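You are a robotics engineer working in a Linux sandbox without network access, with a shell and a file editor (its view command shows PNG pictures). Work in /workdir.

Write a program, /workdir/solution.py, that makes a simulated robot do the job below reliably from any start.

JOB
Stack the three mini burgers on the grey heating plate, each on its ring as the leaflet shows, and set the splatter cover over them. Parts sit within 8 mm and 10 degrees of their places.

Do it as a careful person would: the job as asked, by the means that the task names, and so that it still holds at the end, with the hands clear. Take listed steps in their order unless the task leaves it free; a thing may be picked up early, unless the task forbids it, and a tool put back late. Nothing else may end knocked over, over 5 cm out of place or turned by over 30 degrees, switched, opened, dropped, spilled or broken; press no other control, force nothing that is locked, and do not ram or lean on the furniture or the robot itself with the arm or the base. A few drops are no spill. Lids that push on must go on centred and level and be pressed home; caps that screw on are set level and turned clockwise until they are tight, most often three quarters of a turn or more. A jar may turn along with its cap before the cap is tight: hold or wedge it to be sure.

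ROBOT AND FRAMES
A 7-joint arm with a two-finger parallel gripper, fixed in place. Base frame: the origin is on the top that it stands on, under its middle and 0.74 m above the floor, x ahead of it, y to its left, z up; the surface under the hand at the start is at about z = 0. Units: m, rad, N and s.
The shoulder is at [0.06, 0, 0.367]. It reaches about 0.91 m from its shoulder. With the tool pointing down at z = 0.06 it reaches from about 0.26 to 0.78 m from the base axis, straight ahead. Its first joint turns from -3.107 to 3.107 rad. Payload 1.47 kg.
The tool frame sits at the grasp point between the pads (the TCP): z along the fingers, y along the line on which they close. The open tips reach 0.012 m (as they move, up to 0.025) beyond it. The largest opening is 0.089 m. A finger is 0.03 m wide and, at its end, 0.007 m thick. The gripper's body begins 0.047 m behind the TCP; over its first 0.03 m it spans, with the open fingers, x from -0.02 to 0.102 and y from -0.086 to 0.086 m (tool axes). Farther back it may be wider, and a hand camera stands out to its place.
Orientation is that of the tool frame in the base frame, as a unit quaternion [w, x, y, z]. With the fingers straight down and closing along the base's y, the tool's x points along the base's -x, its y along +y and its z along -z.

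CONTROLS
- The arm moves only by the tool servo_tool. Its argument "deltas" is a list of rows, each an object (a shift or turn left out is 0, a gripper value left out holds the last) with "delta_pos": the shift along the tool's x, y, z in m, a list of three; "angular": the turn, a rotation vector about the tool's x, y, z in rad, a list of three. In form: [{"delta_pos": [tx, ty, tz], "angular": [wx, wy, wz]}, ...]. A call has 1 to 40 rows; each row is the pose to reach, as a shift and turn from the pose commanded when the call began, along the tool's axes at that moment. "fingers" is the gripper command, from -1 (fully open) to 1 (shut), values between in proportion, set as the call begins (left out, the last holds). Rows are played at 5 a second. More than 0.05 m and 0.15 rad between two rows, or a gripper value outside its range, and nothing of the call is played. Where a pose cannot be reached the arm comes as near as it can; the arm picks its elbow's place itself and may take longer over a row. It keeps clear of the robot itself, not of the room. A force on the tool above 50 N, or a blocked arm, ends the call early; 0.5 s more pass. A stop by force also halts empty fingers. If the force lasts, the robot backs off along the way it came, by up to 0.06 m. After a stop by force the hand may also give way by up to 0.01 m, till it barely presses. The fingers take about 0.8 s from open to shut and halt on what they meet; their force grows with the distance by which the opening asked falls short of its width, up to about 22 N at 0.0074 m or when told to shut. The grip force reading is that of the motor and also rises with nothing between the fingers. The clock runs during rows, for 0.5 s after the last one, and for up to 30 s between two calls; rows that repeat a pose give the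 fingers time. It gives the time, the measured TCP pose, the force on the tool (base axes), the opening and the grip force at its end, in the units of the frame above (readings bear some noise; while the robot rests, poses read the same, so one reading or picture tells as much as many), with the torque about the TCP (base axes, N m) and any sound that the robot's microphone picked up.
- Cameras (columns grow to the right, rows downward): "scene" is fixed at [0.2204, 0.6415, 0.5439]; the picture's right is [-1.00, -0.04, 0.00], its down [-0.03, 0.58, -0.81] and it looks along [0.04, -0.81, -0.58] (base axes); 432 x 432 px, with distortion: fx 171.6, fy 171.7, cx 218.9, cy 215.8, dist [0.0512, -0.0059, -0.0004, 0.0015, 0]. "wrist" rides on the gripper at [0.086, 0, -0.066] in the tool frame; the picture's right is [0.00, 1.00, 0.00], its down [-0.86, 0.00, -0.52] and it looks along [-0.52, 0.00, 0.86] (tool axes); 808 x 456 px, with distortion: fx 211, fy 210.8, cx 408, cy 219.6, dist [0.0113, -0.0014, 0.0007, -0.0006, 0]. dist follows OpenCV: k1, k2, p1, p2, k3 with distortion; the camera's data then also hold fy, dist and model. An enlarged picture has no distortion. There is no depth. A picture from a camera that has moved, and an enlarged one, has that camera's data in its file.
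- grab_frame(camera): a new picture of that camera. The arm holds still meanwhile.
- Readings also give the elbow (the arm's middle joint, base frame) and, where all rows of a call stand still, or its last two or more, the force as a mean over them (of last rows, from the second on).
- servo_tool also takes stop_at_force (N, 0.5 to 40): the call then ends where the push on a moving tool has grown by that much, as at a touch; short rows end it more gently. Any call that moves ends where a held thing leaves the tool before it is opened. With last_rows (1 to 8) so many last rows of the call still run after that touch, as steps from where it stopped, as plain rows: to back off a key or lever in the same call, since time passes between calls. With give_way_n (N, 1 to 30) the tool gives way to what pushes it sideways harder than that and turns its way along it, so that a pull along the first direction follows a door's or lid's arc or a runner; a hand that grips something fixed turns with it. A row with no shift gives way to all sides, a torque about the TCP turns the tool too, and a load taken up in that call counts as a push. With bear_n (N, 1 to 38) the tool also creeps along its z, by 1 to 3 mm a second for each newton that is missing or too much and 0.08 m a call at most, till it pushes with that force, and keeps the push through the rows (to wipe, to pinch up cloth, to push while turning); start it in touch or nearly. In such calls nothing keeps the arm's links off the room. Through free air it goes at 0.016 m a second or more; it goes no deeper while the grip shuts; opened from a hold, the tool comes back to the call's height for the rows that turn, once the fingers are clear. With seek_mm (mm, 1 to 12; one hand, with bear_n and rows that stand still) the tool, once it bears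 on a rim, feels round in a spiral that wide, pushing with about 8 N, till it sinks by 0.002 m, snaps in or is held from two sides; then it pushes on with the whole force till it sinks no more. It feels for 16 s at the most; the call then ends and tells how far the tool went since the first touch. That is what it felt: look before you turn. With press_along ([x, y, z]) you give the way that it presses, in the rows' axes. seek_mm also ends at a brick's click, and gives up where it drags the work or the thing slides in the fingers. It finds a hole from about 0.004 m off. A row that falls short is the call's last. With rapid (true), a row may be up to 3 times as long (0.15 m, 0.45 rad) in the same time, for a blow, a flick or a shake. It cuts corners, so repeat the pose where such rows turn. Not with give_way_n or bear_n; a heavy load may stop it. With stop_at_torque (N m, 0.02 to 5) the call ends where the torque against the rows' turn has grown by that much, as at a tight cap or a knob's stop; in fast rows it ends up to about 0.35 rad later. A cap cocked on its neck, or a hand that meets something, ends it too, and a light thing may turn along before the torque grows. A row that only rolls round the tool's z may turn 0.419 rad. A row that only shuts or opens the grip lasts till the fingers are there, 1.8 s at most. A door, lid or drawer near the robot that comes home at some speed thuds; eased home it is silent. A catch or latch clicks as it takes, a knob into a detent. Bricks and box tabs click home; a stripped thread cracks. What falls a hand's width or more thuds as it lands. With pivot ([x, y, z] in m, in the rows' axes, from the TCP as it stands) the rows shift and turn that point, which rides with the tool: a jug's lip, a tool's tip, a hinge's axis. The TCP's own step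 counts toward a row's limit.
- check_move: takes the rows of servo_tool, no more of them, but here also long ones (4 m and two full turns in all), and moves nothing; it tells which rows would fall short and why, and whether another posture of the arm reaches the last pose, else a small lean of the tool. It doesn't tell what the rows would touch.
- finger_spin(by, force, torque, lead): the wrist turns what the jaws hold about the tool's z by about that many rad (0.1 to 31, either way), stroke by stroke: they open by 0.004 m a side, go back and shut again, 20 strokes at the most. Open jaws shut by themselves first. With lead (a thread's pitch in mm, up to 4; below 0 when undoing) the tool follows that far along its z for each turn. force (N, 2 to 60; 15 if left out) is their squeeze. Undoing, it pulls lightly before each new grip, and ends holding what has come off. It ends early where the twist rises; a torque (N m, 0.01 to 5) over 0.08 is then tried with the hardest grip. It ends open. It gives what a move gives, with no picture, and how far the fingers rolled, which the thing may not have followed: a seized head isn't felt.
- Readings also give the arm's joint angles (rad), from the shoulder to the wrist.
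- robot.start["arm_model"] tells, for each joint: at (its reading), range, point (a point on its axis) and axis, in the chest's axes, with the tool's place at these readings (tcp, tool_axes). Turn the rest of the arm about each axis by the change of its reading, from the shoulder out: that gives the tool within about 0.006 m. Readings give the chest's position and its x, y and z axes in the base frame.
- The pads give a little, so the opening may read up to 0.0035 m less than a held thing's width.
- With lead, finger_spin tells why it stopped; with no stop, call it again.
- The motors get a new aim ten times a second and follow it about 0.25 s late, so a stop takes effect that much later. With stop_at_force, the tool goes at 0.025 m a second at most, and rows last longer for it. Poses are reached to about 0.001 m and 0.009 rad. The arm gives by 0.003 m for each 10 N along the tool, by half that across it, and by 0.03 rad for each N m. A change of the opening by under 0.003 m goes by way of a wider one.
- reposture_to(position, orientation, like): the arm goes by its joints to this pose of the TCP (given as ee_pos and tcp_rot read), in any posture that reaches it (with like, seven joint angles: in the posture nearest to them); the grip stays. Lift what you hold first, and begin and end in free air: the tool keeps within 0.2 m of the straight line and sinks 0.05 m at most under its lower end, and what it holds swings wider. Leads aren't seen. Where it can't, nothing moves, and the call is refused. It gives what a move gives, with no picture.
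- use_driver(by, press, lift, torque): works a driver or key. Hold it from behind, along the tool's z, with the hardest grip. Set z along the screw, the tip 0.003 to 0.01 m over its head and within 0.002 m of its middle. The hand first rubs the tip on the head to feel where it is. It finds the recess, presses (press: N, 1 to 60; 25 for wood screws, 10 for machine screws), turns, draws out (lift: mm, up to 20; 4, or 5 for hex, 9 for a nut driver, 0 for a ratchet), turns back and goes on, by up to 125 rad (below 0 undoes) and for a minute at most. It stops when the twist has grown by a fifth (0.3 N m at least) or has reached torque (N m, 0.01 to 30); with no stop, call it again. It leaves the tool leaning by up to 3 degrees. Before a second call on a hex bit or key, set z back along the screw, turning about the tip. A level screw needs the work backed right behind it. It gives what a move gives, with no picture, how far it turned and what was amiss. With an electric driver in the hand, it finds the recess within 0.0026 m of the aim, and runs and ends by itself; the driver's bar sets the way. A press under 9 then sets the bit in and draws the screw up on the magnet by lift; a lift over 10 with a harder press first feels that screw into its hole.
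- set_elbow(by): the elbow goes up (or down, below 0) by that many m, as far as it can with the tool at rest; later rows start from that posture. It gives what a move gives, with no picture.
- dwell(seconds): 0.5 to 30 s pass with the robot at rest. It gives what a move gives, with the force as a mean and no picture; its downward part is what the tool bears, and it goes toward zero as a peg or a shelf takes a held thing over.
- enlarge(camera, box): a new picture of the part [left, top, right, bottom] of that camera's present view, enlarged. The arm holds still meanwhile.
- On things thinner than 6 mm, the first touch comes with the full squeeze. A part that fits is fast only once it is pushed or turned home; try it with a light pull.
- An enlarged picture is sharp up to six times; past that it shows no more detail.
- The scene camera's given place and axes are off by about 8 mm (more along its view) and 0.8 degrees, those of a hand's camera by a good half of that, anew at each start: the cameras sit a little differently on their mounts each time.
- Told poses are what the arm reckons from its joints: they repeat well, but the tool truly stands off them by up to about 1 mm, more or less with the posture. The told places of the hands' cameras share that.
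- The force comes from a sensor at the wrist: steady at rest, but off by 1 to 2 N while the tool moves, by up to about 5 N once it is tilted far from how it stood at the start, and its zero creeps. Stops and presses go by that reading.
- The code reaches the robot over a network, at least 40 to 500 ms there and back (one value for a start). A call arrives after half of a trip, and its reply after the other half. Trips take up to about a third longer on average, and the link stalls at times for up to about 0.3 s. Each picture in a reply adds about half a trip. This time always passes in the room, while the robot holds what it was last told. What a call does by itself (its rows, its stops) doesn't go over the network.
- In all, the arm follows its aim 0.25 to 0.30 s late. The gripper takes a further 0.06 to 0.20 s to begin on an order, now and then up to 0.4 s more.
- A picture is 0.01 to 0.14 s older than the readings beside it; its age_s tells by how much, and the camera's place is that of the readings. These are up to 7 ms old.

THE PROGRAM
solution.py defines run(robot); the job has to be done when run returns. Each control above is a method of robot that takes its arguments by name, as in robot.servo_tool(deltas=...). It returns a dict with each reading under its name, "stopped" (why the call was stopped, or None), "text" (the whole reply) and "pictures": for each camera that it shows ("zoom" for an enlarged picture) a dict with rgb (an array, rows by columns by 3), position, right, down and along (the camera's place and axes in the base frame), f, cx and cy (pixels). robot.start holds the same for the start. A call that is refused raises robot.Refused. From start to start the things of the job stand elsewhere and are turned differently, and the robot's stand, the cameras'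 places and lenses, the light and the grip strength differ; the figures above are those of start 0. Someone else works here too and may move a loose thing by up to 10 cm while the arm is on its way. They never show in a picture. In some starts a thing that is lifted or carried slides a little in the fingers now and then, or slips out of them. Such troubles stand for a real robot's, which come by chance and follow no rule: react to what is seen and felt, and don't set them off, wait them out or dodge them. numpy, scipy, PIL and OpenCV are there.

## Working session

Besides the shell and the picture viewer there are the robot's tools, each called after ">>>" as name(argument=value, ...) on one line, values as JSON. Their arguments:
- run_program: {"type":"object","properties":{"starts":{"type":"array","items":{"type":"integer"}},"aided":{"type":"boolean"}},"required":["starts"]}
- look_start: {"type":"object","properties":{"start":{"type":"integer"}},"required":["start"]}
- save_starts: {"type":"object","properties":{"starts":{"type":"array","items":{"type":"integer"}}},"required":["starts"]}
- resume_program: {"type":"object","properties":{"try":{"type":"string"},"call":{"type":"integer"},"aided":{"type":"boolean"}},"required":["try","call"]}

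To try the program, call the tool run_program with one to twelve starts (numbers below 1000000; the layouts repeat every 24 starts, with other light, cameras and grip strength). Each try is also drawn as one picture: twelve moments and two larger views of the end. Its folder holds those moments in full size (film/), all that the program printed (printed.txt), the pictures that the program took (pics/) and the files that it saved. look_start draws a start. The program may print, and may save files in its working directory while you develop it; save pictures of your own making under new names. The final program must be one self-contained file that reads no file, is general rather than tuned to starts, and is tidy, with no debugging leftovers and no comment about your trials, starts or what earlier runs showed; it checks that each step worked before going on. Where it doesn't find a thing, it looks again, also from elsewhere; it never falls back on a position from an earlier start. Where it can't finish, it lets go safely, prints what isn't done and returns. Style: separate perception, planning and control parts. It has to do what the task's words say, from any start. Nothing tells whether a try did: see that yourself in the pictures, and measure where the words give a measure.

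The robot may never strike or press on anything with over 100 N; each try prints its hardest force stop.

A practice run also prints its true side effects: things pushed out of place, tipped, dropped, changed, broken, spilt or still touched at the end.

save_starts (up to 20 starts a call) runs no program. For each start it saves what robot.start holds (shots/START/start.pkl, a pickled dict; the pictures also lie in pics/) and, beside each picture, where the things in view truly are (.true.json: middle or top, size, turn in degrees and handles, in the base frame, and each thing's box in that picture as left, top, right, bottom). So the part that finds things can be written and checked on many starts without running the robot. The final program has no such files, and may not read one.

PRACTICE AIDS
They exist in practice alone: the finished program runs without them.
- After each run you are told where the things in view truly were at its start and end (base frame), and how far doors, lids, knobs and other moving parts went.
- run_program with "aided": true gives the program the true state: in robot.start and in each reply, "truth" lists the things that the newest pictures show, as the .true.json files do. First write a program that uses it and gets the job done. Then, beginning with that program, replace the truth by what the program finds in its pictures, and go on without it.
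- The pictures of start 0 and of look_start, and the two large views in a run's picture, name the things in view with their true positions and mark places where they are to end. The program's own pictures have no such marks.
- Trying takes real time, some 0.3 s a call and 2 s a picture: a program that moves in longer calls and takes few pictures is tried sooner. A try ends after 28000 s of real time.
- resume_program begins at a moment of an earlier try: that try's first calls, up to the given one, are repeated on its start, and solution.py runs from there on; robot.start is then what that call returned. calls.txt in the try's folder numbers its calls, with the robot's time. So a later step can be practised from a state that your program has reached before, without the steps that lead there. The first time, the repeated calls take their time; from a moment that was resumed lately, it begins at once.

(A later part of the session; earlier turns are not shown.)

```bash
cd /workdir; ls; wc -l src/*.py; cat dev/build.py
```

```text
dev
pics
runs
shots
solution.py
src
start0
  125 src/a_head.py
  157 src/b_job.py
  135 src/c_view.py
  211 src/d_fit.py
  123 src/e_search.py
  260 src/f_scene.py
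  364 src/g_plan.py
  102 src/h_control.py
  444 src/i_steps.py
 1921 total
import glob,sys
s=''.join(open(f).read() for f in sorted(glob.glob('/workdir/src/*.py')))
if 'final' not in sys.argv: s+=open('/workdir/dev/wrap.py').read()
for a in sys.argv[1:]:
    if a!='final': s+=open('/workdir/dev/%s.py'%a).read()
open('/workdir/solution.py','w').write(s); compile(s,'solution.py','exec'); print(len(s.splitlines()),'lines')
```

```bash
cd /workdir; cat src/a_head.py src/b_job.py src/c_view.py
```

```text
"""Stacks three mini burgers on the heating plate and sets the splatter cover over them.

The file has five parts: the job's data, perception, planning, control and the
job's steps. Poses are 4 x 4 matrices in the base frame. A thing's own frame
has its origin in the middle of its underside and z up. Units: m, rad, N.
"""
import itertools
from collections import Counter
from contextlib import suppress
from dataclasses import dataclass
from functools import cached_property, lru_cache

import cv2
import numpy as np
from scipy.optimize import least_squares
from scipy.spatial.transform import Rotation


class Trouble(Exception):
    """A step did not work."""


class Lost(Trouble):
    """A thing has got away, but should lie near where it was last known."""


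# =============================================================================
# Geometry
# =============================================================================

def make_pose(position=(0, 0, 0), turn=(0, 0, 0)):
    """The pose with this position and rotation vector."""
    pose = np.eye(4)
    pose[:3, :3] = cv2.Rodrigues(np.array(turn, float))[0]
    pose[:3, 3] = position
    return pose


def level_pose(x, y, z, yaw=0.0):
    return make_pose((x, y, z), (0, 0, yaw))


def shifted(pose, shift):
    """The pose moved by a shift along the base's axes."""
    return make_pose(shift) @ pose


def inverse(pose):
    result = np.eye(4)
    result[:3, :3] = pose[:3, :3].T
    result[:3, 3] = -pose[:3, :3].T @ pose[:3, 3]
    return result


def transform(pose, points):
    return np.asarray(points, float) @ pose[:3, :3].T + pose[:3, 3]


def turn_of(rotation):
    return Rotation.from_matrix(rotation[:3, :3]).as_rotvec()


def yaw_of(pose):
    return float(np.arctan2(pose[1, 0], pose[0, 0]))


def tilt_of(pose):
    return float(np.arccos(np.clip(pose[2, 2], -1, 1)))


def wrap(angle, period=2 * np.pi):
    return (angle + period / 2) % period - period / 2


def ground_distance(first, second):
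    """The horizontal distance between two poses."""
    return float(np.linalg.norm(first[:2, 3] - second[:2, 3]))


def difference(first, second):
    """The distance and the angle between two poses."""
    change = inverse(first) @ second
    return float(np.linalg.norm(change[:3, 3])), float(np.linalg.norm(turn_of(change)))


def between(first, second, part):
    """The pose that lies this part of the way from one pose to another."""
    change = inverse(first) @ second
    return first @ make_pose(change[:3, 3] * part, turn_of(change) * part)


def circle(radius, z=0.0, count=48):
    angles = np.arange(count) * 2 * np.pi / count
    return np.c_[radius * np.cos(angles), radius * np.sin(angles), np.full(count, z)]


def lathe(*profile):
    """Points on the solid of revolution with this (radius, z) profile."""
    return np.vstack([circle(radius, z) for radius, z in profile])


def rectangle(length, width, z, step=0.01):
    """Points along the sides of a level rectangle."""
    xs = np.linspace(-length / 2, length / 2, int(length / step) + 2)
    ys = np.linspace(-width / 2, width / 2, int(width / step) + 2)
    return np.vstack([lattice(xs, ys[[0, -1]], [z]), lattice(xs[[0, -1]], ys[1:-1], [z])])


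def rounded_rectangle(length, width, corner, z):
    arcs = circle(corner, z, 24)
    return arcs + np.sign(arcs + 1e-9) * (length / 2 - corner, width / 2 - corner, 0)


def plan_distance(points, length, width, corner=0.0):
    """Signed distances of (x, y) points from a rectangle with rounded corners."""
    over = np.abs(points) - (length / 2 - corner, width / 2 - corner)
    return np.linalg.norm(np.maximum(over, 0), axis=-1) + np.minimum(over.max(-1), 0) - corner


def block(length, width, height):
    return np.vstack([rectangle(length, width, 0.0), rectangle(length, width, height)])


def lattice(xs, ys, zs):
    return np.stack(np.meshgrid(xs, ys, zs, indexing="ij"), -1).reshape(-1, 3)


# =============================================================================
# The job's things
# =============================================================================

@dataclass(frozen=True, eq=False)
class Kind:
    """A sort of thing, as the camera sees it and as the hand meets it."""
    name: str
    width: float
    height: float
    boxes: tuple              # its body: (x, y, z, length, width, height, corner radius) each
    colour: str = None        # what shows inside its outline
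    outline: np.ndarray = None
    akin: tuple = ()          # other colours that it takes on, as in a highlight
    berth: float = 0.003      # how far the hand keeps from its sides
    squeeze: float = 0.004    # by how much the opening asked falls short of its width
    square: bool = False

    @cached_property
    def round(self):
        _, _, _, length, _, _, corner = self.boxes[0]
        return length <= 2 * corner

    @cached_property
    def extent(self):
        """The radius of a circle about its origin that holds it, with its berth."""
        return self.berth + max(np.hypot(abs(x) + length / 2, abs(y) + width / 2)
                                for x, y, _, length, width, _, _ in self.boxes)


@dataclass(eq=False)
class Thing:
    kind: Kind
    pose: np.ndarray

    def distance(self, points):
        """Signed distances of points from the body, which its berth makes wider."""
        local = transform(inverse(self.pose), points)
        result = np.full(local.shape[:-1], np.inf)
        for x, y, z, length, width, height, corner in self.kind.boxes:
            aside = plan_distance(local[..., :2] - (x, y), length, width, corner) - self.kind.berth
            above = np.abs(local[..., 2] - z - height / 2) - height / 2
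            outside = np.hypot(np.maximum(aside, 0), np.maximum(above, 0))
            result = np.minimum(result, outside + np.minimum(np.maximum(aside, above), 0))
        return result

    def heights(self, points):
        """The height of its top under each point, 0 where a point lies beside it."""
        local = transform(inverse(self.pose), points)[..., :2]
        return np.max([np.where(plan_distance(local - (x, y), length, width, corner) < 0,
                                self.pose[2, 3] + z + height, 0.0)
                       for x, y, z, length, width, height, corner in self.kind.boxes], axis=0)


def round_part(name, colour, height, *profile, **more):
    radius = max(radius for radius, _ in profile)
    box = (0, 0, 0, 2 * radius, 2 * radius, height, radius)
    return Kind(name, 2 * radius, height, (box,), colour, lathe(*profile), **more)


# The squeezes would come to about 5 N on a hard thing, so they cannot dent a soft one.
# The outline of a bun base is that of its pale cut face.
BASE = round_part("bun base", "crumb", 0.016, (0.0277, 0.016))
TOP = round_part("bun top", "crust", 0.024, (0.027, 0), (0.028, 0.003), (0.0275, 0.008),
                 (0.025, 0.013), (0.021, 0.0175), (0.015, 0.0212), (0.007, 0.0235),
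                 akin=("breading", "batter", "wood"))
PATTY = round_part("patty", "beef", 0.012, (0.027, 0), (0.028, 0.006), (0.027, 0.012))
CHICKEN = round_part("chicken fillet", "breading", 0.015,
                     (0.0265, 0), (0.0275, 0.0075), (0.0265, 0.015), akin=("crust",))
ONION = round_part("onion ring", "batter", 0.012, (0.022, 0), (0.0255, 0.002), (0.027, 0.006),
                   (0.0255, 0.010), (0.022, 0.012), squeeze=0.003)
TOMATO = round_part("tomato slice", "tomato", 0.009, (0.0265, 0), (0.0265, 0.009),
                    akin=("red", "beef"))
CHEDDAR = Kind("cheddar square", 0.05, 0.004, ((0, 0, 0, 0.05, 0.05, 0.004, 0),), "cheese",
               block(0.05, 0.05, 0.004), akin=("batter", "crust", "wood", "crumb"),
               squeeze=0.0037, square=True)

# The leaflet's burgers from the bottom up, for the rings with one, two and three dots.
RECIPES = ((BASE, PATTY, CHEDDAR, TOMATO, TOP),
           (BASE, PATTY, CHEDDAR, PATTY, TOP),
           (BASE, CHICKEN, ONION, CHEDDAR, TOP))
PARTS = (BASE, TOP, PATTY, CHICKEN, ONION, TOMATO, CHEDDAR)

RING_PLACES = (-0.086, 0.0, 0.086)
RING_RADIUS = 0.030
PLATE_FLOOR = 0.006
DOT_PITCH, DOT_SIDE = 0.0111, 0.056
PLATE = Kind("heating plate", 0.124, 0.013,
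             ((0, 0, 0, 0.3, 0.124, PLATE_FLOOR, 0),
              (0, 0.056, 0, 0.3, 0.012, 0.013, 0), (0, -0.056, 0, 0.3, 0.012, 0.013, 0),
              (0.1445, 0, 0, 0.011, 0.124, 0.013, 0), (-0.1445, 0, 0, 0.011, 0.124, 0.013, 0)),
             "grey", block(0.3, 0.124, 0.013), berth=0.002)

KNOB_FOOT = 0.080
TO_KNOB = make_pose((0, 0, KNOB_FOOT))
KNOB = round_part("knob", "red", 0.022, (0.012, 0), (0.012, 0.019), (0.0105, 0.0215),
                  akin=("tomato", "beef"))
COVER = Kind("splatter cover", KNOB.width, KNOB_FOOT + KNOB.height,
             ((0, 0, 0, 0.272, 0.094, KNOB_FOOT, 0.014),
              (0, 0, KNOB_FOOT, KNOB.width, KNOB.width, KNOB.height, KNOB.width / 2)),
             "veiled table",
             np.vstack([rounded_rectangle(0.272, 0.094, 0.014, 0.0),
                        rounded_rectangle(0.272, 0.094, 0.014, 0.072),
                        rounded_rectangle(0.256, 0.078, 0.006, KNOB_FOOT)]),
             akin=("table", "grey", "white", "wood", "beef", "black"), berth=0.005, squeeze=0.012)

BUN_BOARD = Kind("bun board", 0.19, 0.01, ((0, 0, 0, 0.27, 0.19, 0.01, 0),), "wood",
                 block(0.27, 0.19, 0.01), berth=0.002)
RAIL_PLACE = 0.086
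FILLING_BOARD = Kind("filling board", 0.26, 0.01,
                     ((0, 0, 0, 0.27, 0.26, 0.01, 0), (0, RAIL_PLACE, 0.01, 0.26, 0.026, 0.008, 0)),
                     "white", block(0.27, 0.26, 0.01), berth=0.002)

# The leaflet stands like a tent. Its frame lies in the middle of its front foot, y to the back.
LEAFLET = Kind("leaflet", 0.42, 0.265,
               tuple((0, 0.096 + 0.277 * z, z, 0.42, 0.193 - 0.555 * z, 0.034, 0)
                     for z in np.arange(8) * 0.034),
               outline=np.vstack([lattice((-0.215, 0.215), (-0.004, 0.193), [0]),
                                  lattice((-0.215, 0.215), [0.147], [0.27])]), berth=0.008)
PAGE = Kind("leaflet's page", LEAFLET.width, LEAFLET.height, LEAFLET.boxes, "white",
            transform(make_pose((0, 0.0735, 0.1325), (1.0643, 0, 0)), rectangle(0.42, 0.303, 0)),
            akin=("crumb", "grey", "wood"))

# The robot's stand: its foot, its slab, the mast and the arm's own column, in the base frame.
STAND = Kind("stand", 0.35, 0.1,
             ((0, 0, 0, 0.22, 0.22, 0.07, 0.11), (-0.039, 0.043, 0.069, 0.354, 0.346, 0.033, 0),
              (-0.08, 0.15, 0.1, 0.07, 0.07, 0.9, 0.035), (0.06, 0, 0.1, 0.13, 0.13, 0.32, 0.065)),
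             outline=np.vstack([lattice((-0.2, 0.138), (-0.13, 0.216), (0.069, 0.1)), circle(0.11)]))

# The hand: how far the fingertips reach beyond the TCP at each opening.
WIDEST_OPENING = 0.089
TIP_REACH = ((0.0, 0.0245), (0.0215, 0.025), (0.0355, 0.0242), (0.0488, 0.0228), (0.0581, 0.0212),
             (0.0707, 0.0181), (0.0799, 0.0154), (WIDEST_OPENING, 0.0122))
FINGER_WIDTH = 0.03
PALM = -0.047
# The gripper's body, the box on its back and the camera, as slices (z, least x, most x, width).
HAND_SLICES = ((-0.043, -0.022, 0.036, 0.112), (-0.058, -0.025, 0.036, 0.112),
               (-0.075, -0.028, 0.037, 0.112), (-0.10, -0.032, 0.038, 0.108),
               (-0.15, -0.04, 0.04, 0.10),
               (-0.083, -0.062, -0.036, 0.036), (-0.105, -0.062, -0.036, 0.036),
               (-0.128, -0.062, -0.036, 0.036),
               (-0.061, 0.088, 0.108, 0.046), (-0.078, 0.066, 0.118, 0.046),
               (-0.097, 0.066, 0.12, 0.046))


def tip_reach(opening):
    return float(np.interp(opening, *zip(*TIP_REACH)))


def finger_sections(opening):
    """A finger from tip to root as (z, inner y, outer y) in the tool frame."""
    tip, inner = tip_reach(opening), opening / 2
    return ((tip, inner, inner + 0.007), (tip - 0.012, inner, inner + 0.014),
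            (tip - 0.034, inner, inner + 0.019), (PALM, 0.015, inner + 0.04),
            (PALM - 0.02, 0.015, inner + 0.049))


# =============================================================================
# Perception: colours and views
# =============================================================================

# A tone is (log red/green, log green/blue, log green), each less that of the table's green.
# A colour has one or more shades. A shade has a weight, a mean tone, three spreads and three
# drifts: of the first hue with the brightness, and of the second with brightness and first hue.
SHADES = (
    ("table", 1.65, 0.003, -0.012, -0.01, 0.013, 0.025, 0.15, -0.01, -0.09, -0.33),
    ("table", 0.35, 0.021, 0.063, -0.41, 0.016, 0.033, 0.22, -0.03, -0.16, 0.19),
    ("veiled table", 1.00, 0.035, -0.076, -0.13, 0.018, 0.028, 0.11, -0.03, -0.06, -0.54),
    ("grey", 1.50, 0.099, -0.182, -0.48, 0.015, 0.025, 0.23, -0.02, -0.06, 0.09),
    ("white", 1.32, 0.131, -0.118, 0.32, 0.012, 0.022, 0.13, -0.02, -0.05, 0.03),
    ("white", 0.18, 0.151, -0.071, -0.02, 0.015, 0.028, 0.20, -0.05, -0.06, 0.79),
    ("wood", 0.64, 0.298, 0.042, -0.03, 0.024, 0.033, 0.17, -0.05, 0.01, 1.39),
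    ("wood", 0.86, 0.348, 0.169, -0.17, 0.022, 0.038, 0.20, -0.08, -0.05, 1.44),
    ("crumb", 0.47, 0.189, 0.064, 0.39, 0.015, 0.021, 0.10, -0.04, -0.02, 0.29),
    ("crumb", 0.50, 0.219, 0.093, 0.15, 0.013, 0.024, 0.15, -0.03, -0.08, 0.37),
    ("crumb", 0.05, 0.267, 0.240, -0.58, 0.021, 0.037, 0.24, -0.11, -0.09, 0.95),
    ("crust", 0.23, 0.445, 0.227, -0.14, 0.034, 0.055, 0.16, -0.13, -0.05, 1.73),
    ("crust", 0.34, 0.494, 0.403, -0.31, 0.035, 0.056, 0.16, -0.10, -0.07, 1.33),
    ("crust", 0.24, 0.428, 0.448, -0.39, 0.046, 0.048, 0.21, -0.08, -0.15, 0.55),
    ("crust", 0.19, 0.366, 0.477, -0.61, 0.051, 0.055, 0.28, -0.05, -0.17, 0.87),
    ("breading", 0.67, 0.537, 0.535, -0.18, 0.021, 0.047, 0.13, -0.05, -0.12, 1.31),
    ("breading", 0.33, 0.579, 0.723, -0.78, 0.041, 0.104, 0.26, -0.07, -0.15, 2.09),
    ("beef", 0.38, 0.303, -0.074, -0.48, 0.038, 0.030, 0.18, -0.16, -0.07, 0.52),
    ("beef", 0.56, 0.417, 0.092, -0.86, 0.037, 0.041, 0.22, -0.06, -0.11, 0.78),
    ("beef", 0.06, 0.313, 0.186, -1.24, 0.081, 0.063, 0.46, -0.23, -0.18, 0.14),
    ("batter", 0.68, 0.299, 0.423, 0.07, 0.017, 0.042, 0.15, -0.03, -0.10, 1.65),
    ("batter", 0.32, 0.316, 0.518, -0.18, 0.022, 0.054, 0.18, -0.04, -0.14, 2.04),
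    ("cheese", 0.67, 0.413, 1.190, 0.03, 0.017, 0.106, 0.13, -0.02, 0.08, 2.75),
    ("cheese", 0.33, 0.400, 0.805, -0.07, 0.030, 0.131, 0.22, -0.08, -0.13, 5.17),
    ("tomato", 0.08, 0.660, -0.065, -0.26, 0.084, 0.033, 0.41, -0.53, -0.01, 0.32),
    ("tomato", 0.61, 0.965, 0.245, -0.59, 0.068, 0.066, 0.16, -0.28, -0.11, 0.91),
    ("tomato", 0.23, 1.042, 0.220, -0.79, 0.112, 0.081, 0.20, -0.49, 0.08, 0.36),
    ("tomato", 0.08, 1.166, 0.236, -1.38, 0.171, 0.079, 0.25, -0.23, -0.18, 0.22),
    ("red", 0.10, 0.756, 0.039, -0.83, 0.110, 0.039, 0.38, -0.72, -0.16, 0.04),
    ("red", 0.90, 1.055, 0.027, -0.99, 0.070, 0.041, 0.22, -0.25, -0.24, 0.06),
    ("black", 1.00, 0.145, -0.006, -1.41, 0.036, 0.052, 0.28, -0.04, -0.05, -0.11),
)
SHADE_DATA = np.array([row[1:] for row in SHADES], np.float32)
COLOURS = list(dict.fromkeys(row[0] for row in SHADES))
SHADE_COLOURS = np.array([[row[0] == colour for colour in COLOURS] for row in SHADES], np.float32)


def raw_tones(rgb):
    red, green, blue = np.moveaxis(np.log(rgb + 4), -1, 0)
    return np.stack([red - green, green - blue, green], -1)


def colour_shares(tones):
    """How likely each of the COLOURS is for each tone."""
    weight, mean, spread, drift = np.split(SHADE_DATA.T, [1, 4, 7])
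    first, second, light = (tones[..., axis, None] - mean[axis] for axis in range(3))
    distance = ((light / spread[2]) ** 2 + ((first - drift[0] * light) / spread[0]) ** 2
                + ((second - drift[1] * light - drift[2] * first) / spread[1]) ** 2)
    odds = ((1 + distance / 6) ** -4.5 * (weight[0] / spread.prod(0))) @ SHADE_COLOURS
    return odds / (odds.sum(-1, keepdims=True) + 0.02)


def share_of(shares, *colours):
    return shares[..., [COLOURS.index(colour) for colour in colours]].sum(-1)


class Camera:
    """What is learnt about the hand camera: its true mount and its picture of the table's green."""

    def __init__(self):
        self.mount, self.calibrated = np.eye(4), False
        self.table_tone = np.zeros(3, np.float32)

    def balance(self, views):
        tones = raw_tones(np.vstack([view.rgb[::4, ::4].reshape(-1, 3) for view in views]))
        green = (tones[:, 0] - 0.45 * tones[:, 1] < -0.085) & (tones[:, 2] > 3.7)
        if green.sum() < 500:
            raise Trouble("the table does not show in the pictures")
        self.table_tone = np.median(tones[green], axis=0)


class View:
    """One picture of the hand camera, undistorted, with the hand's state at that moment."""

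    def __init__(self, camera, picture, tool, opening):
        self.camera, self.tool, self.opening = camera, tool, opening
        self.focus = np.array([picture["f"], picture.get("fy", picture["f"])])
        self.middle = np.array([picture["cx"], picture["cy"]]) - 0.5
        axes = np.c_[picture["right"], picture["down"], picture["along"]]
        self.told = make_pose(picture["position"], turn_of(axes))
        lens = np.r_[np.c_[np.diag(self.focus), self.middle], [(0, 0, 1)]]
        distortion = np.array(picture.get("dist", [0.0] * 5), float)
        rgb = np.asarray(picture["rgb"], np.float32)
        self.rgb = cv2.GaussianBlur(cv2.undistort(rgb, lens, distortion), (0, 0), 0.7)
        self.frame = cv2.undistort(np.ones_like(rgb[..., 0]), lens, distortion)

    @property
    def pose(self):
        return self.told @ self.camera.mount

    def project(self, points):
        """The pixels of points and their depths. What lies behind the camera lands far outside."""
        local = transform(inverse(self.pose), points)
        depth = np.maximum(local[..., 2], 1e-3)
        return local[..., :2] / depth[..., None] * self.focus + self.middle, depth

    def colours_at(self, pixels):
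        return sample(self.rgb, pixels)

    def tones_of(self, colours):
        return raw_tones(colours) - self.camera.table_tone

    def shows(self, pixels, fingers=True, screens=()):
        """Which pixels lie in the picture and are hidden neither by the hand nor by the screens."""
        hidden = [transform(self.tool, lattice((0.0, 0.034), (-0.055, 0.055), (PALM, PALM - 0.02)))]
        if fingers:
            hidden += [transform(self.tool, piece) for piece in finger_pieces(self.opening)]
        mask = self.frame.copy()
        for points in hidden + list(screens):
            corners = np.clip(self.project(points)[0], -1e4, 1e4).astype(np.int32)
            cv2.fillConvexPoly(mask, cv2.convexHull(corners), 0)
        return sample(cv2.erode(mask, np.ones((7, 7)), borderValue=0), pixels) > 0.99


def sample(image, pixels):
    """The image's values at these pixels, which come as a table of rows."""
    return cv2.remap(image, np.clip(pixels, -9, 9999).astype(np.float32), None, cv2.INTER_LINEAR)


def finger_pieces(opening):
    """The corners of the fingers' convex pieces in the tool frame."""
    sections = finger_sections(opening)
    return [np.vstack([lattice((-0.016, 0.016), (side * inner, side * outer), [z])
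                       for z, inner, outer in pair])
            for side in (-1, 1) for pair in zip(sections, sections[1:])]
```

```bash
cd /workdir; cat src/d_fit.py src/e_search.py
```

```text
# =============================================================================
# Perception: fitting outlines
# =============================================================================

STRIDE = 0.5        # pixels between the samples on a search line
FINGER_SHADOW = 0.007
TONE_STEPS = (0.04, 0.06, 0.15)


@dataclass
class Edges:
    """Points on a model, and where a view shows them along their search lines."""
    view: View
    points: np.ndarray
    pixels: np.ndarray
    normals: np.ndarray
    noise: np.ndarray
    sought: int

    def errors(self, pose):
        seen = self.view.project(transform(pose, self.points))[0]
        return ((seen - self.pixels) * self.normals).sum(1) / self.noise


@dataclass
class Fit:
    pose: np.ndarray
    support: float      # the share of the outline in sight that lies on a fitting edge
    sight: float        # the share of the outline that is in sight
    cost: float


def silhouette(view, kind, pose, count):
    """Evenly spread points on the outline that a view has of a thing, and their outward normals."""
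    pixels, depth = view.project(transform(pose, kind.outline))
    ahead = np.flatnonzero(depth > 0.02)
    if len(ahead) < 4:
        return np.empty((0, 3)), np.empty((0, 2))
    loop = ahead[cv2.convexHull(pixels[ahead].astype(np.float32), returnPoints=False).ravel()]
    corners = kind.outline[np.r_[loop, loop[0]]]
    sides = np.diff(pixels[np.r_[loop, loop[0]]], axis=0)
    ends = np.r_[0, np.cumsum(np.linalg.norm(np.diff(corners, axis=0), axis=1))]
    along = (np.arange(count) + 0.5) / count * ends[-1]
    points = np.stack([np.interp(along, ends, axis) for axis in corners.T], -1)
    sides = sides[np.searchsorted(ends, along) - 1]
    return points, sides[:, ::-1] * (1, -1) / np.linalg.norm(sides, axis=1)[:, None]


def line_colours(view, pixels, normals, offsets):
    """The colours along the search lines, each the mean of three lines side by side."""
    lines = pixels[:, None] + offsets[:, None] * normals[:, None]
    across = (normals[:, ::-1] * (1, -1))[:, None]
    return sum(view.colours_at(lines + step * across) for step in (-1, 0, 1)) / 3


def common_shift(scores, offsets, normals, reach):
    """How far each line's edge lies out under the one shift of the picture that scores best."""
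    steps = np.linspace(-reach, reach, 21)
    shifts = lattice(steps, steps, [0])[:, :2]
    outs = shifts[np.linalg.norm(shifts, axis=1) <= reach] @ normals.T
    columns = np.rint((outs - offsets[0]) / STRIDE).astype(int)
    return outs[scores[np.arange(len(normals)), columns].sum(1).argmax()]


def in_sight(view, kind, points, screens):
    """Which points on a thing's outline a view shows well."""
    if not len(points):
        return np.zeros(0, bool)
    x, y, z = np.abs(transform(inverse(view.tool), points)).T
    gripped = max(y.max(), z.max()) < kind.width / 2 + 0.02 and view.opening < kind.width + 0.004
    clear = view.shows(view.project(points)[0][None], not gripped, screens)[0]
    if gripped:     # The fingers darken what lies next to them.
        clear &= (y < view.opening / 2 - FINGER_SHADOW) | (x > 0.023)
    return clear


def find_edges(view, kind, pose, reach, count, screens):
    """Searches across a thing's expected outline for where its colours end."""
    points, normals = silhouette(view, kind, pose, count)
    clear = in_sight(view, kind, transform(pose, points), screens)
    points, normals = points[clear], normals[clear]
    pixels, depth = view.project(transform(pose, points))
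    if len(points) < 6:
        return Edges(view, points[:0], pixels[:0], normals[:0], depth[:0], 0)
    scale = view.focus[0] / np.median(depth)
    reach, band = max(2.0, reach * scale), int(max(2.5, 0.003 * scale) / STRIDE)
    half = int(reach / STRIDE) + band + 3
    offsets = np.arange(-half, half + 1) * STRIDE
    colours = line_colours(view, pixels, normals, offsets)
    tones = view.tones_of(colours)
    shares, aside = cv2.blur(colour_shares(tones), (band, 1)), band // 2 + 2
    inside, outside = (np.roll(share_of(shares, kind.colour), way, 1) for way in (aside, -aside))
    possible = inside + 0.75 * np.roll(share_of(shares, *kind.akin), aside, 1)
    contrast = np.linalg.norm((np.roll(tones, 2, 1) - np.roll(tones, -2, 1)) / TONE_STEPS, axis=2)
    scores = np.clip(inside - outside + possible * contrast / (contrast + 2), 0, None)
    scores[:, np.abs(offsets) > reach] = 0
    expected = common_shift(scores, offsets, normals, reach)
    best = (scores / (1 + ((offsets - expected[:, None]) / (0.6 * reach)) ** 2)).argmax(1)
    found = offsets[best]
    change = np.linalg.norm(np.gradient(colours, axis=1), axis=2)
    for _ in range(3):
        weights = (change * np.exp(-((offsets - found[:, None]) / 2.0) ** 2)) ** 2 + 1e-9
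        found = weights @ offsets / weights.sum(1)
    good = scores[np.arange(len(best)), best] > 0.4
    noise = 0.3 + 0.0003 * view.focus[0] / depth
    return Edges(view, points[good], (pixels + found[:, None] * normals)[good], normals[good],
                 noise[good], len(points))


def soften(errors):
    """Residuals that give far outliers little say, and a row of like edges less than its count."""
    return 0.5 * np.arcsinh(errors)


def fit_outline(views, kind, guess, spread, reach=0.008, screens=()):
    """The pose near a guess at which a thing's outline fits the views best.

    spread tells how far the guess may be off, along and about its own axes. The cover swings
    about its knob.
    """
    count = 64 if kind in PARTS or kind is KNOB else 160
    spread, step = np.array(spread) * (1, 1, 1, 1, 1, not kind.round), np.zeros(6)
    pivot = TO_KNOB if kind is COVER else np.eye(4)

    def pose_at(step):
        return guess @ pivot @ make_pose(step[:3] * spread[:3], step[3:] * spread[3:]) @ inverse(pivot)

    def errors(step):
        pose = pose_at(step)
        return np.concatenate([each.errors(pose) for each in edges])

    for narrowing in (1, 0.6, 0.3):
        edges = [find_edges(view, kind, pose_at(step), max(0.002, reach * narrowing), count, screens)
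                 for view in views]
        step = least_squares(lambda step: np.r_[soften(errors(step)), step], step,
                             method="lm", xtol=1e-3, ftol=1e-3).x
    left = errors(step)
    sought = max(1, sum(each.sought for each in edges))
    misfit = np.minimum(left ** 2, 6).sum() + 6 * (sought - len(left))
    return Fit(pose_at(step), float((np.abs(left) < 2).sum() / sought), sought / count / len(views),
               float(misfit / sought * 20 + step @ step))


def find_rings(view, plate, reach):
    """Searches across the plate's rings for their pale lines."""
    unit = np.tile(circle(1.0), (len(RING_PLACES), 1))
    points = unit * RING_RADIUS + np.repeat(RING_PLACES, len(unit) // 3)[:, None] * (1, 0, 0)
    points[:, 2] = PLATE_FLOOR
    pixels, depth = view.project(transform(plate, points))
    outward = view.project(transform(plate, points + reach * unit))[0] - pixels
    tangents = view.project(transform(plate, points + 1e-4 * np.cross(unit, (0, 0, 1))))[0] - pixels
    normals = tangents[:, ::-1] * (1, -1) / (np.linalg.norm(tangents, axis=1)[:, None] + 1e-9)
    offsets = np.linspace(-1, 1, 41)
    colours = view.colours_at(pixels[:, None] + offsets[:, None] * outward[:, None])
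    light = colours.mean(2)
    ground, peak = np.maximum(light[:, 0], light[:, -1]), light.max(1)
    weights = np.clip(light - (ground + peak)[:, None] / 2, 1e-9, None)
    found = pixels + (weights @ offsets / weights.sum(1))[:, None] * outward
    on_plate = share_of(colour_shares(view.tones_of(colours[:, [0, -1]])), PLATE.colour).min(1) > 0.3
    clear = view.shows(pixels[None])[0]
    good = clear & on_plate & (peak > 1.25 * ground)
    return Edges(view, points[good], found[good], normals[good], np.full(good.sum(), 0.25),
                 int(clear.sum()))


def fit_plate(views, guess, calibrate):
    """The plate's pose from its rings and outline; with calibrate, also the camera's true mount."""
    camera = views[0].camera
    spread = np.array([0.02, 0.02, 0.1] + ([0.005] * 3 + [0.008] * 3 if calibrate else []))
    step = np.zeros(len(spread))

    def apply(step):
        x, y, yaw, *mount = step * spread
        if calibrate:
            camera.mount = make_pose(mount[:3], mount[3:])
        return guess @ level_pose(x, y, 0, yaw)

    def residuals(step):
        pose = apply(step)
        return np.concatenate([soften(each.errors(pose)) for each in rings]
                              + [0.4 * soften(each.errors(pose)) for each in outlines] + [step])

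    for reach in (0.02, 0.012, 0.008, 0.005, 0.004, 0.003):
        pose = apply(step)
        rings = [find_rings(view, pose, reach) for view in views if reach < 0.01]
        outlines = [find_edges(view, PLATE, pose, reach, 160, ()) for view in views]
        step = least_squares(residuals, step, method="lm", xtol=1e-4, ftol=1e-4).x
    pose = apply(step)
    left = np.concatenate([each.errors(pose) for each in outlines])
    sought = max(1, sum(each.sought for each in outlines))
    return Fit(pose, float((np.abs(left) < 3).sum() / sought), sought / 160 / len(views), 0.0)


def read_dots(views, plate):
    """The plate's pose with x running from the ring with one dot to the ring with three."""
    def lightness(end, side):
        dots = lattice(end * RING_PLACES[-1] + np.array([-DOT_PITCH, DOT_PITCH]),
                       [side * DOT_SIDE], [PLATE.height])
        values = []
        for view in views:
            pixels = view.project(transform(plate, dots))[0][None]
            tones = view.tones_of(view.colours_at(pixels))[view.shows(pixels)]
            values += list(share_of(colour_shares(tones), "white") * (tones[:, 2] > -0.4))
        return np.mean(values) if values else 0.0

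    ahead, behind = (max(lightness(end, side) for side in (-1, 1)) for end in (1, -1))
    if abs(ahead - behind) < 0.25:
        raise Trouble("the plate's dots cannot be read")
    return plate if ahead > behind else plate @ level_pose(0, 0, 0, np.pi)


# =============================================================================
# Perception: finding things
# =============================================================================

CELL = 0.004
CELLS = np.stack(np.meshgrid(np.arange(-0.3, 1.0, CELL), np.arange(-0.96, 0.96, CELL), [0.0],
                             indexing="ij"), -1)[:, :, 0]
FLAT = (0.01, 0.01, 0.0003, 0.002, 0.002, 0.1)      # the spread of a thing that stands level


class Chart:
    """The shades on a level plane, as the views show them together."""

    def __init__(self, views, z, screens=()):
        points = CELLS + (0, 0, z)
        total = np.zeros(points.shape[:2] + (len(COLOURS),), np.float32)
        weight = np.full(points.shape[:2], 1e-3, np.float32)
        for view in views:
            pixels = view.project(points)[0]
            shown = view.shows(pixels, screens=screens)
            rays = view.pose[:3, 3] - points[shown]
            trust = (rays[:, 2] / np.linalg.norm(rays, axis=1)) ** 4 / (rays ** 2).sum(1)
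            total[shown] += colour_shares(view.tones_of(view.colours_at(pixels)[shown])) * trust[:, None]
            weight[shown] += trust
        self.shares = total / weight[..., None]

    def share(self, *colours):
        return share_of(self.shares, *colours)

    def table(self):
        """The cells on the table: those within the hull of its green."""
        green = cv2.erode((self.share("table") > 0.5).astype(np.uint8), np.ones((7, 7)))
        cells = np.zeros_like(green)
        if green.any():
            cv2.fillConvexPoly(cells, cv2.convexHull(cv2.findNonZero(green)), 1)
        return cells > 0


def stencil(size, yaw=0.0):
    """The (x, y) of a square of cells about a middle, in axes turned by yaw."""
    steps = np.arange(-int(size / CELL), int(size / CELL) + 1) * CELL
    grid = lattice(steps, steps, [0]).reshape(len(steps), len(steps), 3)
    return transform(level_pose(0, 0, 0, -yaw), grid)[..., :2]


def response(shares, inner, outer):
    """By how much the shares under the inner stencil exceed those under the outer, for each cell."""
    kernel = inner / inner.sum() - outer / outer.sum()
    return cv2.filter2D(shares.astype(np.float32), -1, kernel.astype(np.float32),
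                        borderType=cv2.BORDER_CONSTANT)


def best_match(shares, allowed, yaws, pattern):
    """The level pose and the score of the best match of a pattern, which makes stencils for a yaw."""
    best = (-1.0, None)
    for yaw in yaws:
        scores = np.where(allowed, response(shares, *pattern(yaw)), -1)
        cell = np.unravel_index(scores.argmax(), scores.shape)
        if scores[cell] > best[0]:
            best = (scores[cell], level_pose(*CELLS[cell], yaw))
    return best[::-1]


def find_slab(chart, kind, allowed):
    """The rough pose of a flat rectangular thing, or None."""
    def pattern(yaw):
        distance = plan_distance(stencil(0.21, yaw), *kind.boxes[0][3:5])
        return distance < 0, (distance > 0.004) & (distance < 0.024)

    pose, score = best_match(chart.share(kind.colour) * allowed, allowed,
                             np.radians(np.arange(0, 180, 3)), pattern)
    return pose if score > 0.3 else None


def find_leaflet(chart, allowed):
    """The rough pose of the leaflet, from the straight foot at which the table's green ends."""
    def pattern(yaw):
        x, y = np.moveaxis(stencil(0.26, yaw), -1, 0)
        paper = (np.abs(x) < LEAFLET.width / 2) & (y > 0) & (y < 0.05)
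        return paper, ~paper & (np.abs(x) < LEAFLET.width / 2 + 0.04) & (y > -0.025) & (y < 0.05)

    paper = chart.share("white", "crumb", "grey") * allowed
    pose, score = best_match(paper, allowed, np.radians(np.arange(-180, 1, 3)), pattern)
    return pose if score > 0.2 else None


def find_cover(views, allowed, screens):
    """The rough pose of the clear cover: its red knob, then the turn of the veil about it."""
    distance = np.linalg.norm(stencil(0.04), axis=-1)
    knob, score = best_match(Chart(views, KNOB_FOOT + 0.015, screens).share(KNOB.colour), allowed,
                             [0], lambda _: (distance < 0.012, (distance > 0.026) & (distance < 0.036)))
    if score < 0.3:
        return None
    knob = fit_outline(views, KNOB, shifted(knob, (0, 0, KNOB_FOOT)), FLAT, screens=screens).pose

    def pattern(yaw):
        distance = plan_distance(stencil(0.18, yaw), *COVER.boxes[0][3:5])
        return distance < 0, (distance > 0.004) & (distance < 0.03)

    at_knob = np.abs(CELLS - knob[:3, 3])[..., :2].max(-1) <= CELL / 2
    veil = Chart(views, KNOB_FOOT / 2, screens).share(COVER.colour)
    turned, _ = best_match(veil, at_knob, np.radians(np.arange(0, 180, 2)), pattern)
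    return level_pose(*knob[:2, 3], 0, yaw_of(turned))


def find_parts(chart, allowed):
    """Where the chart shows parts, best first, as (score, kind, rough pose)."""
    distance = np.linalg.norm(stencil(0.05), axis=-1)
    around = (distance > 0.036) & (distance < 0.046)
    peaks = []
    for kind in PARTS:
        inner = (distance < 0.024) & (distance > (0.014 if kind is ONION else -1))
        scores = np.where(allowed, response(chart.share(kind.colour), inner, around), 0)
        tops = (scores > 0.2) & (scores == cv2.dilate(scores, np.ones((9, 9))))
        peaks += [(float(scores[tuple(cell)]), kind, level_pose(*CELLS[tuple(cell)]))
                  for cell in np.argwhere(tops)]
    found = []
    for peak in sorted(peaks, key=lambda peak: -peak[0]):
        if all(ground_distance(peak[2], other[2]) > 0.035 for other in found):
            found.append(peak)
    return found
```

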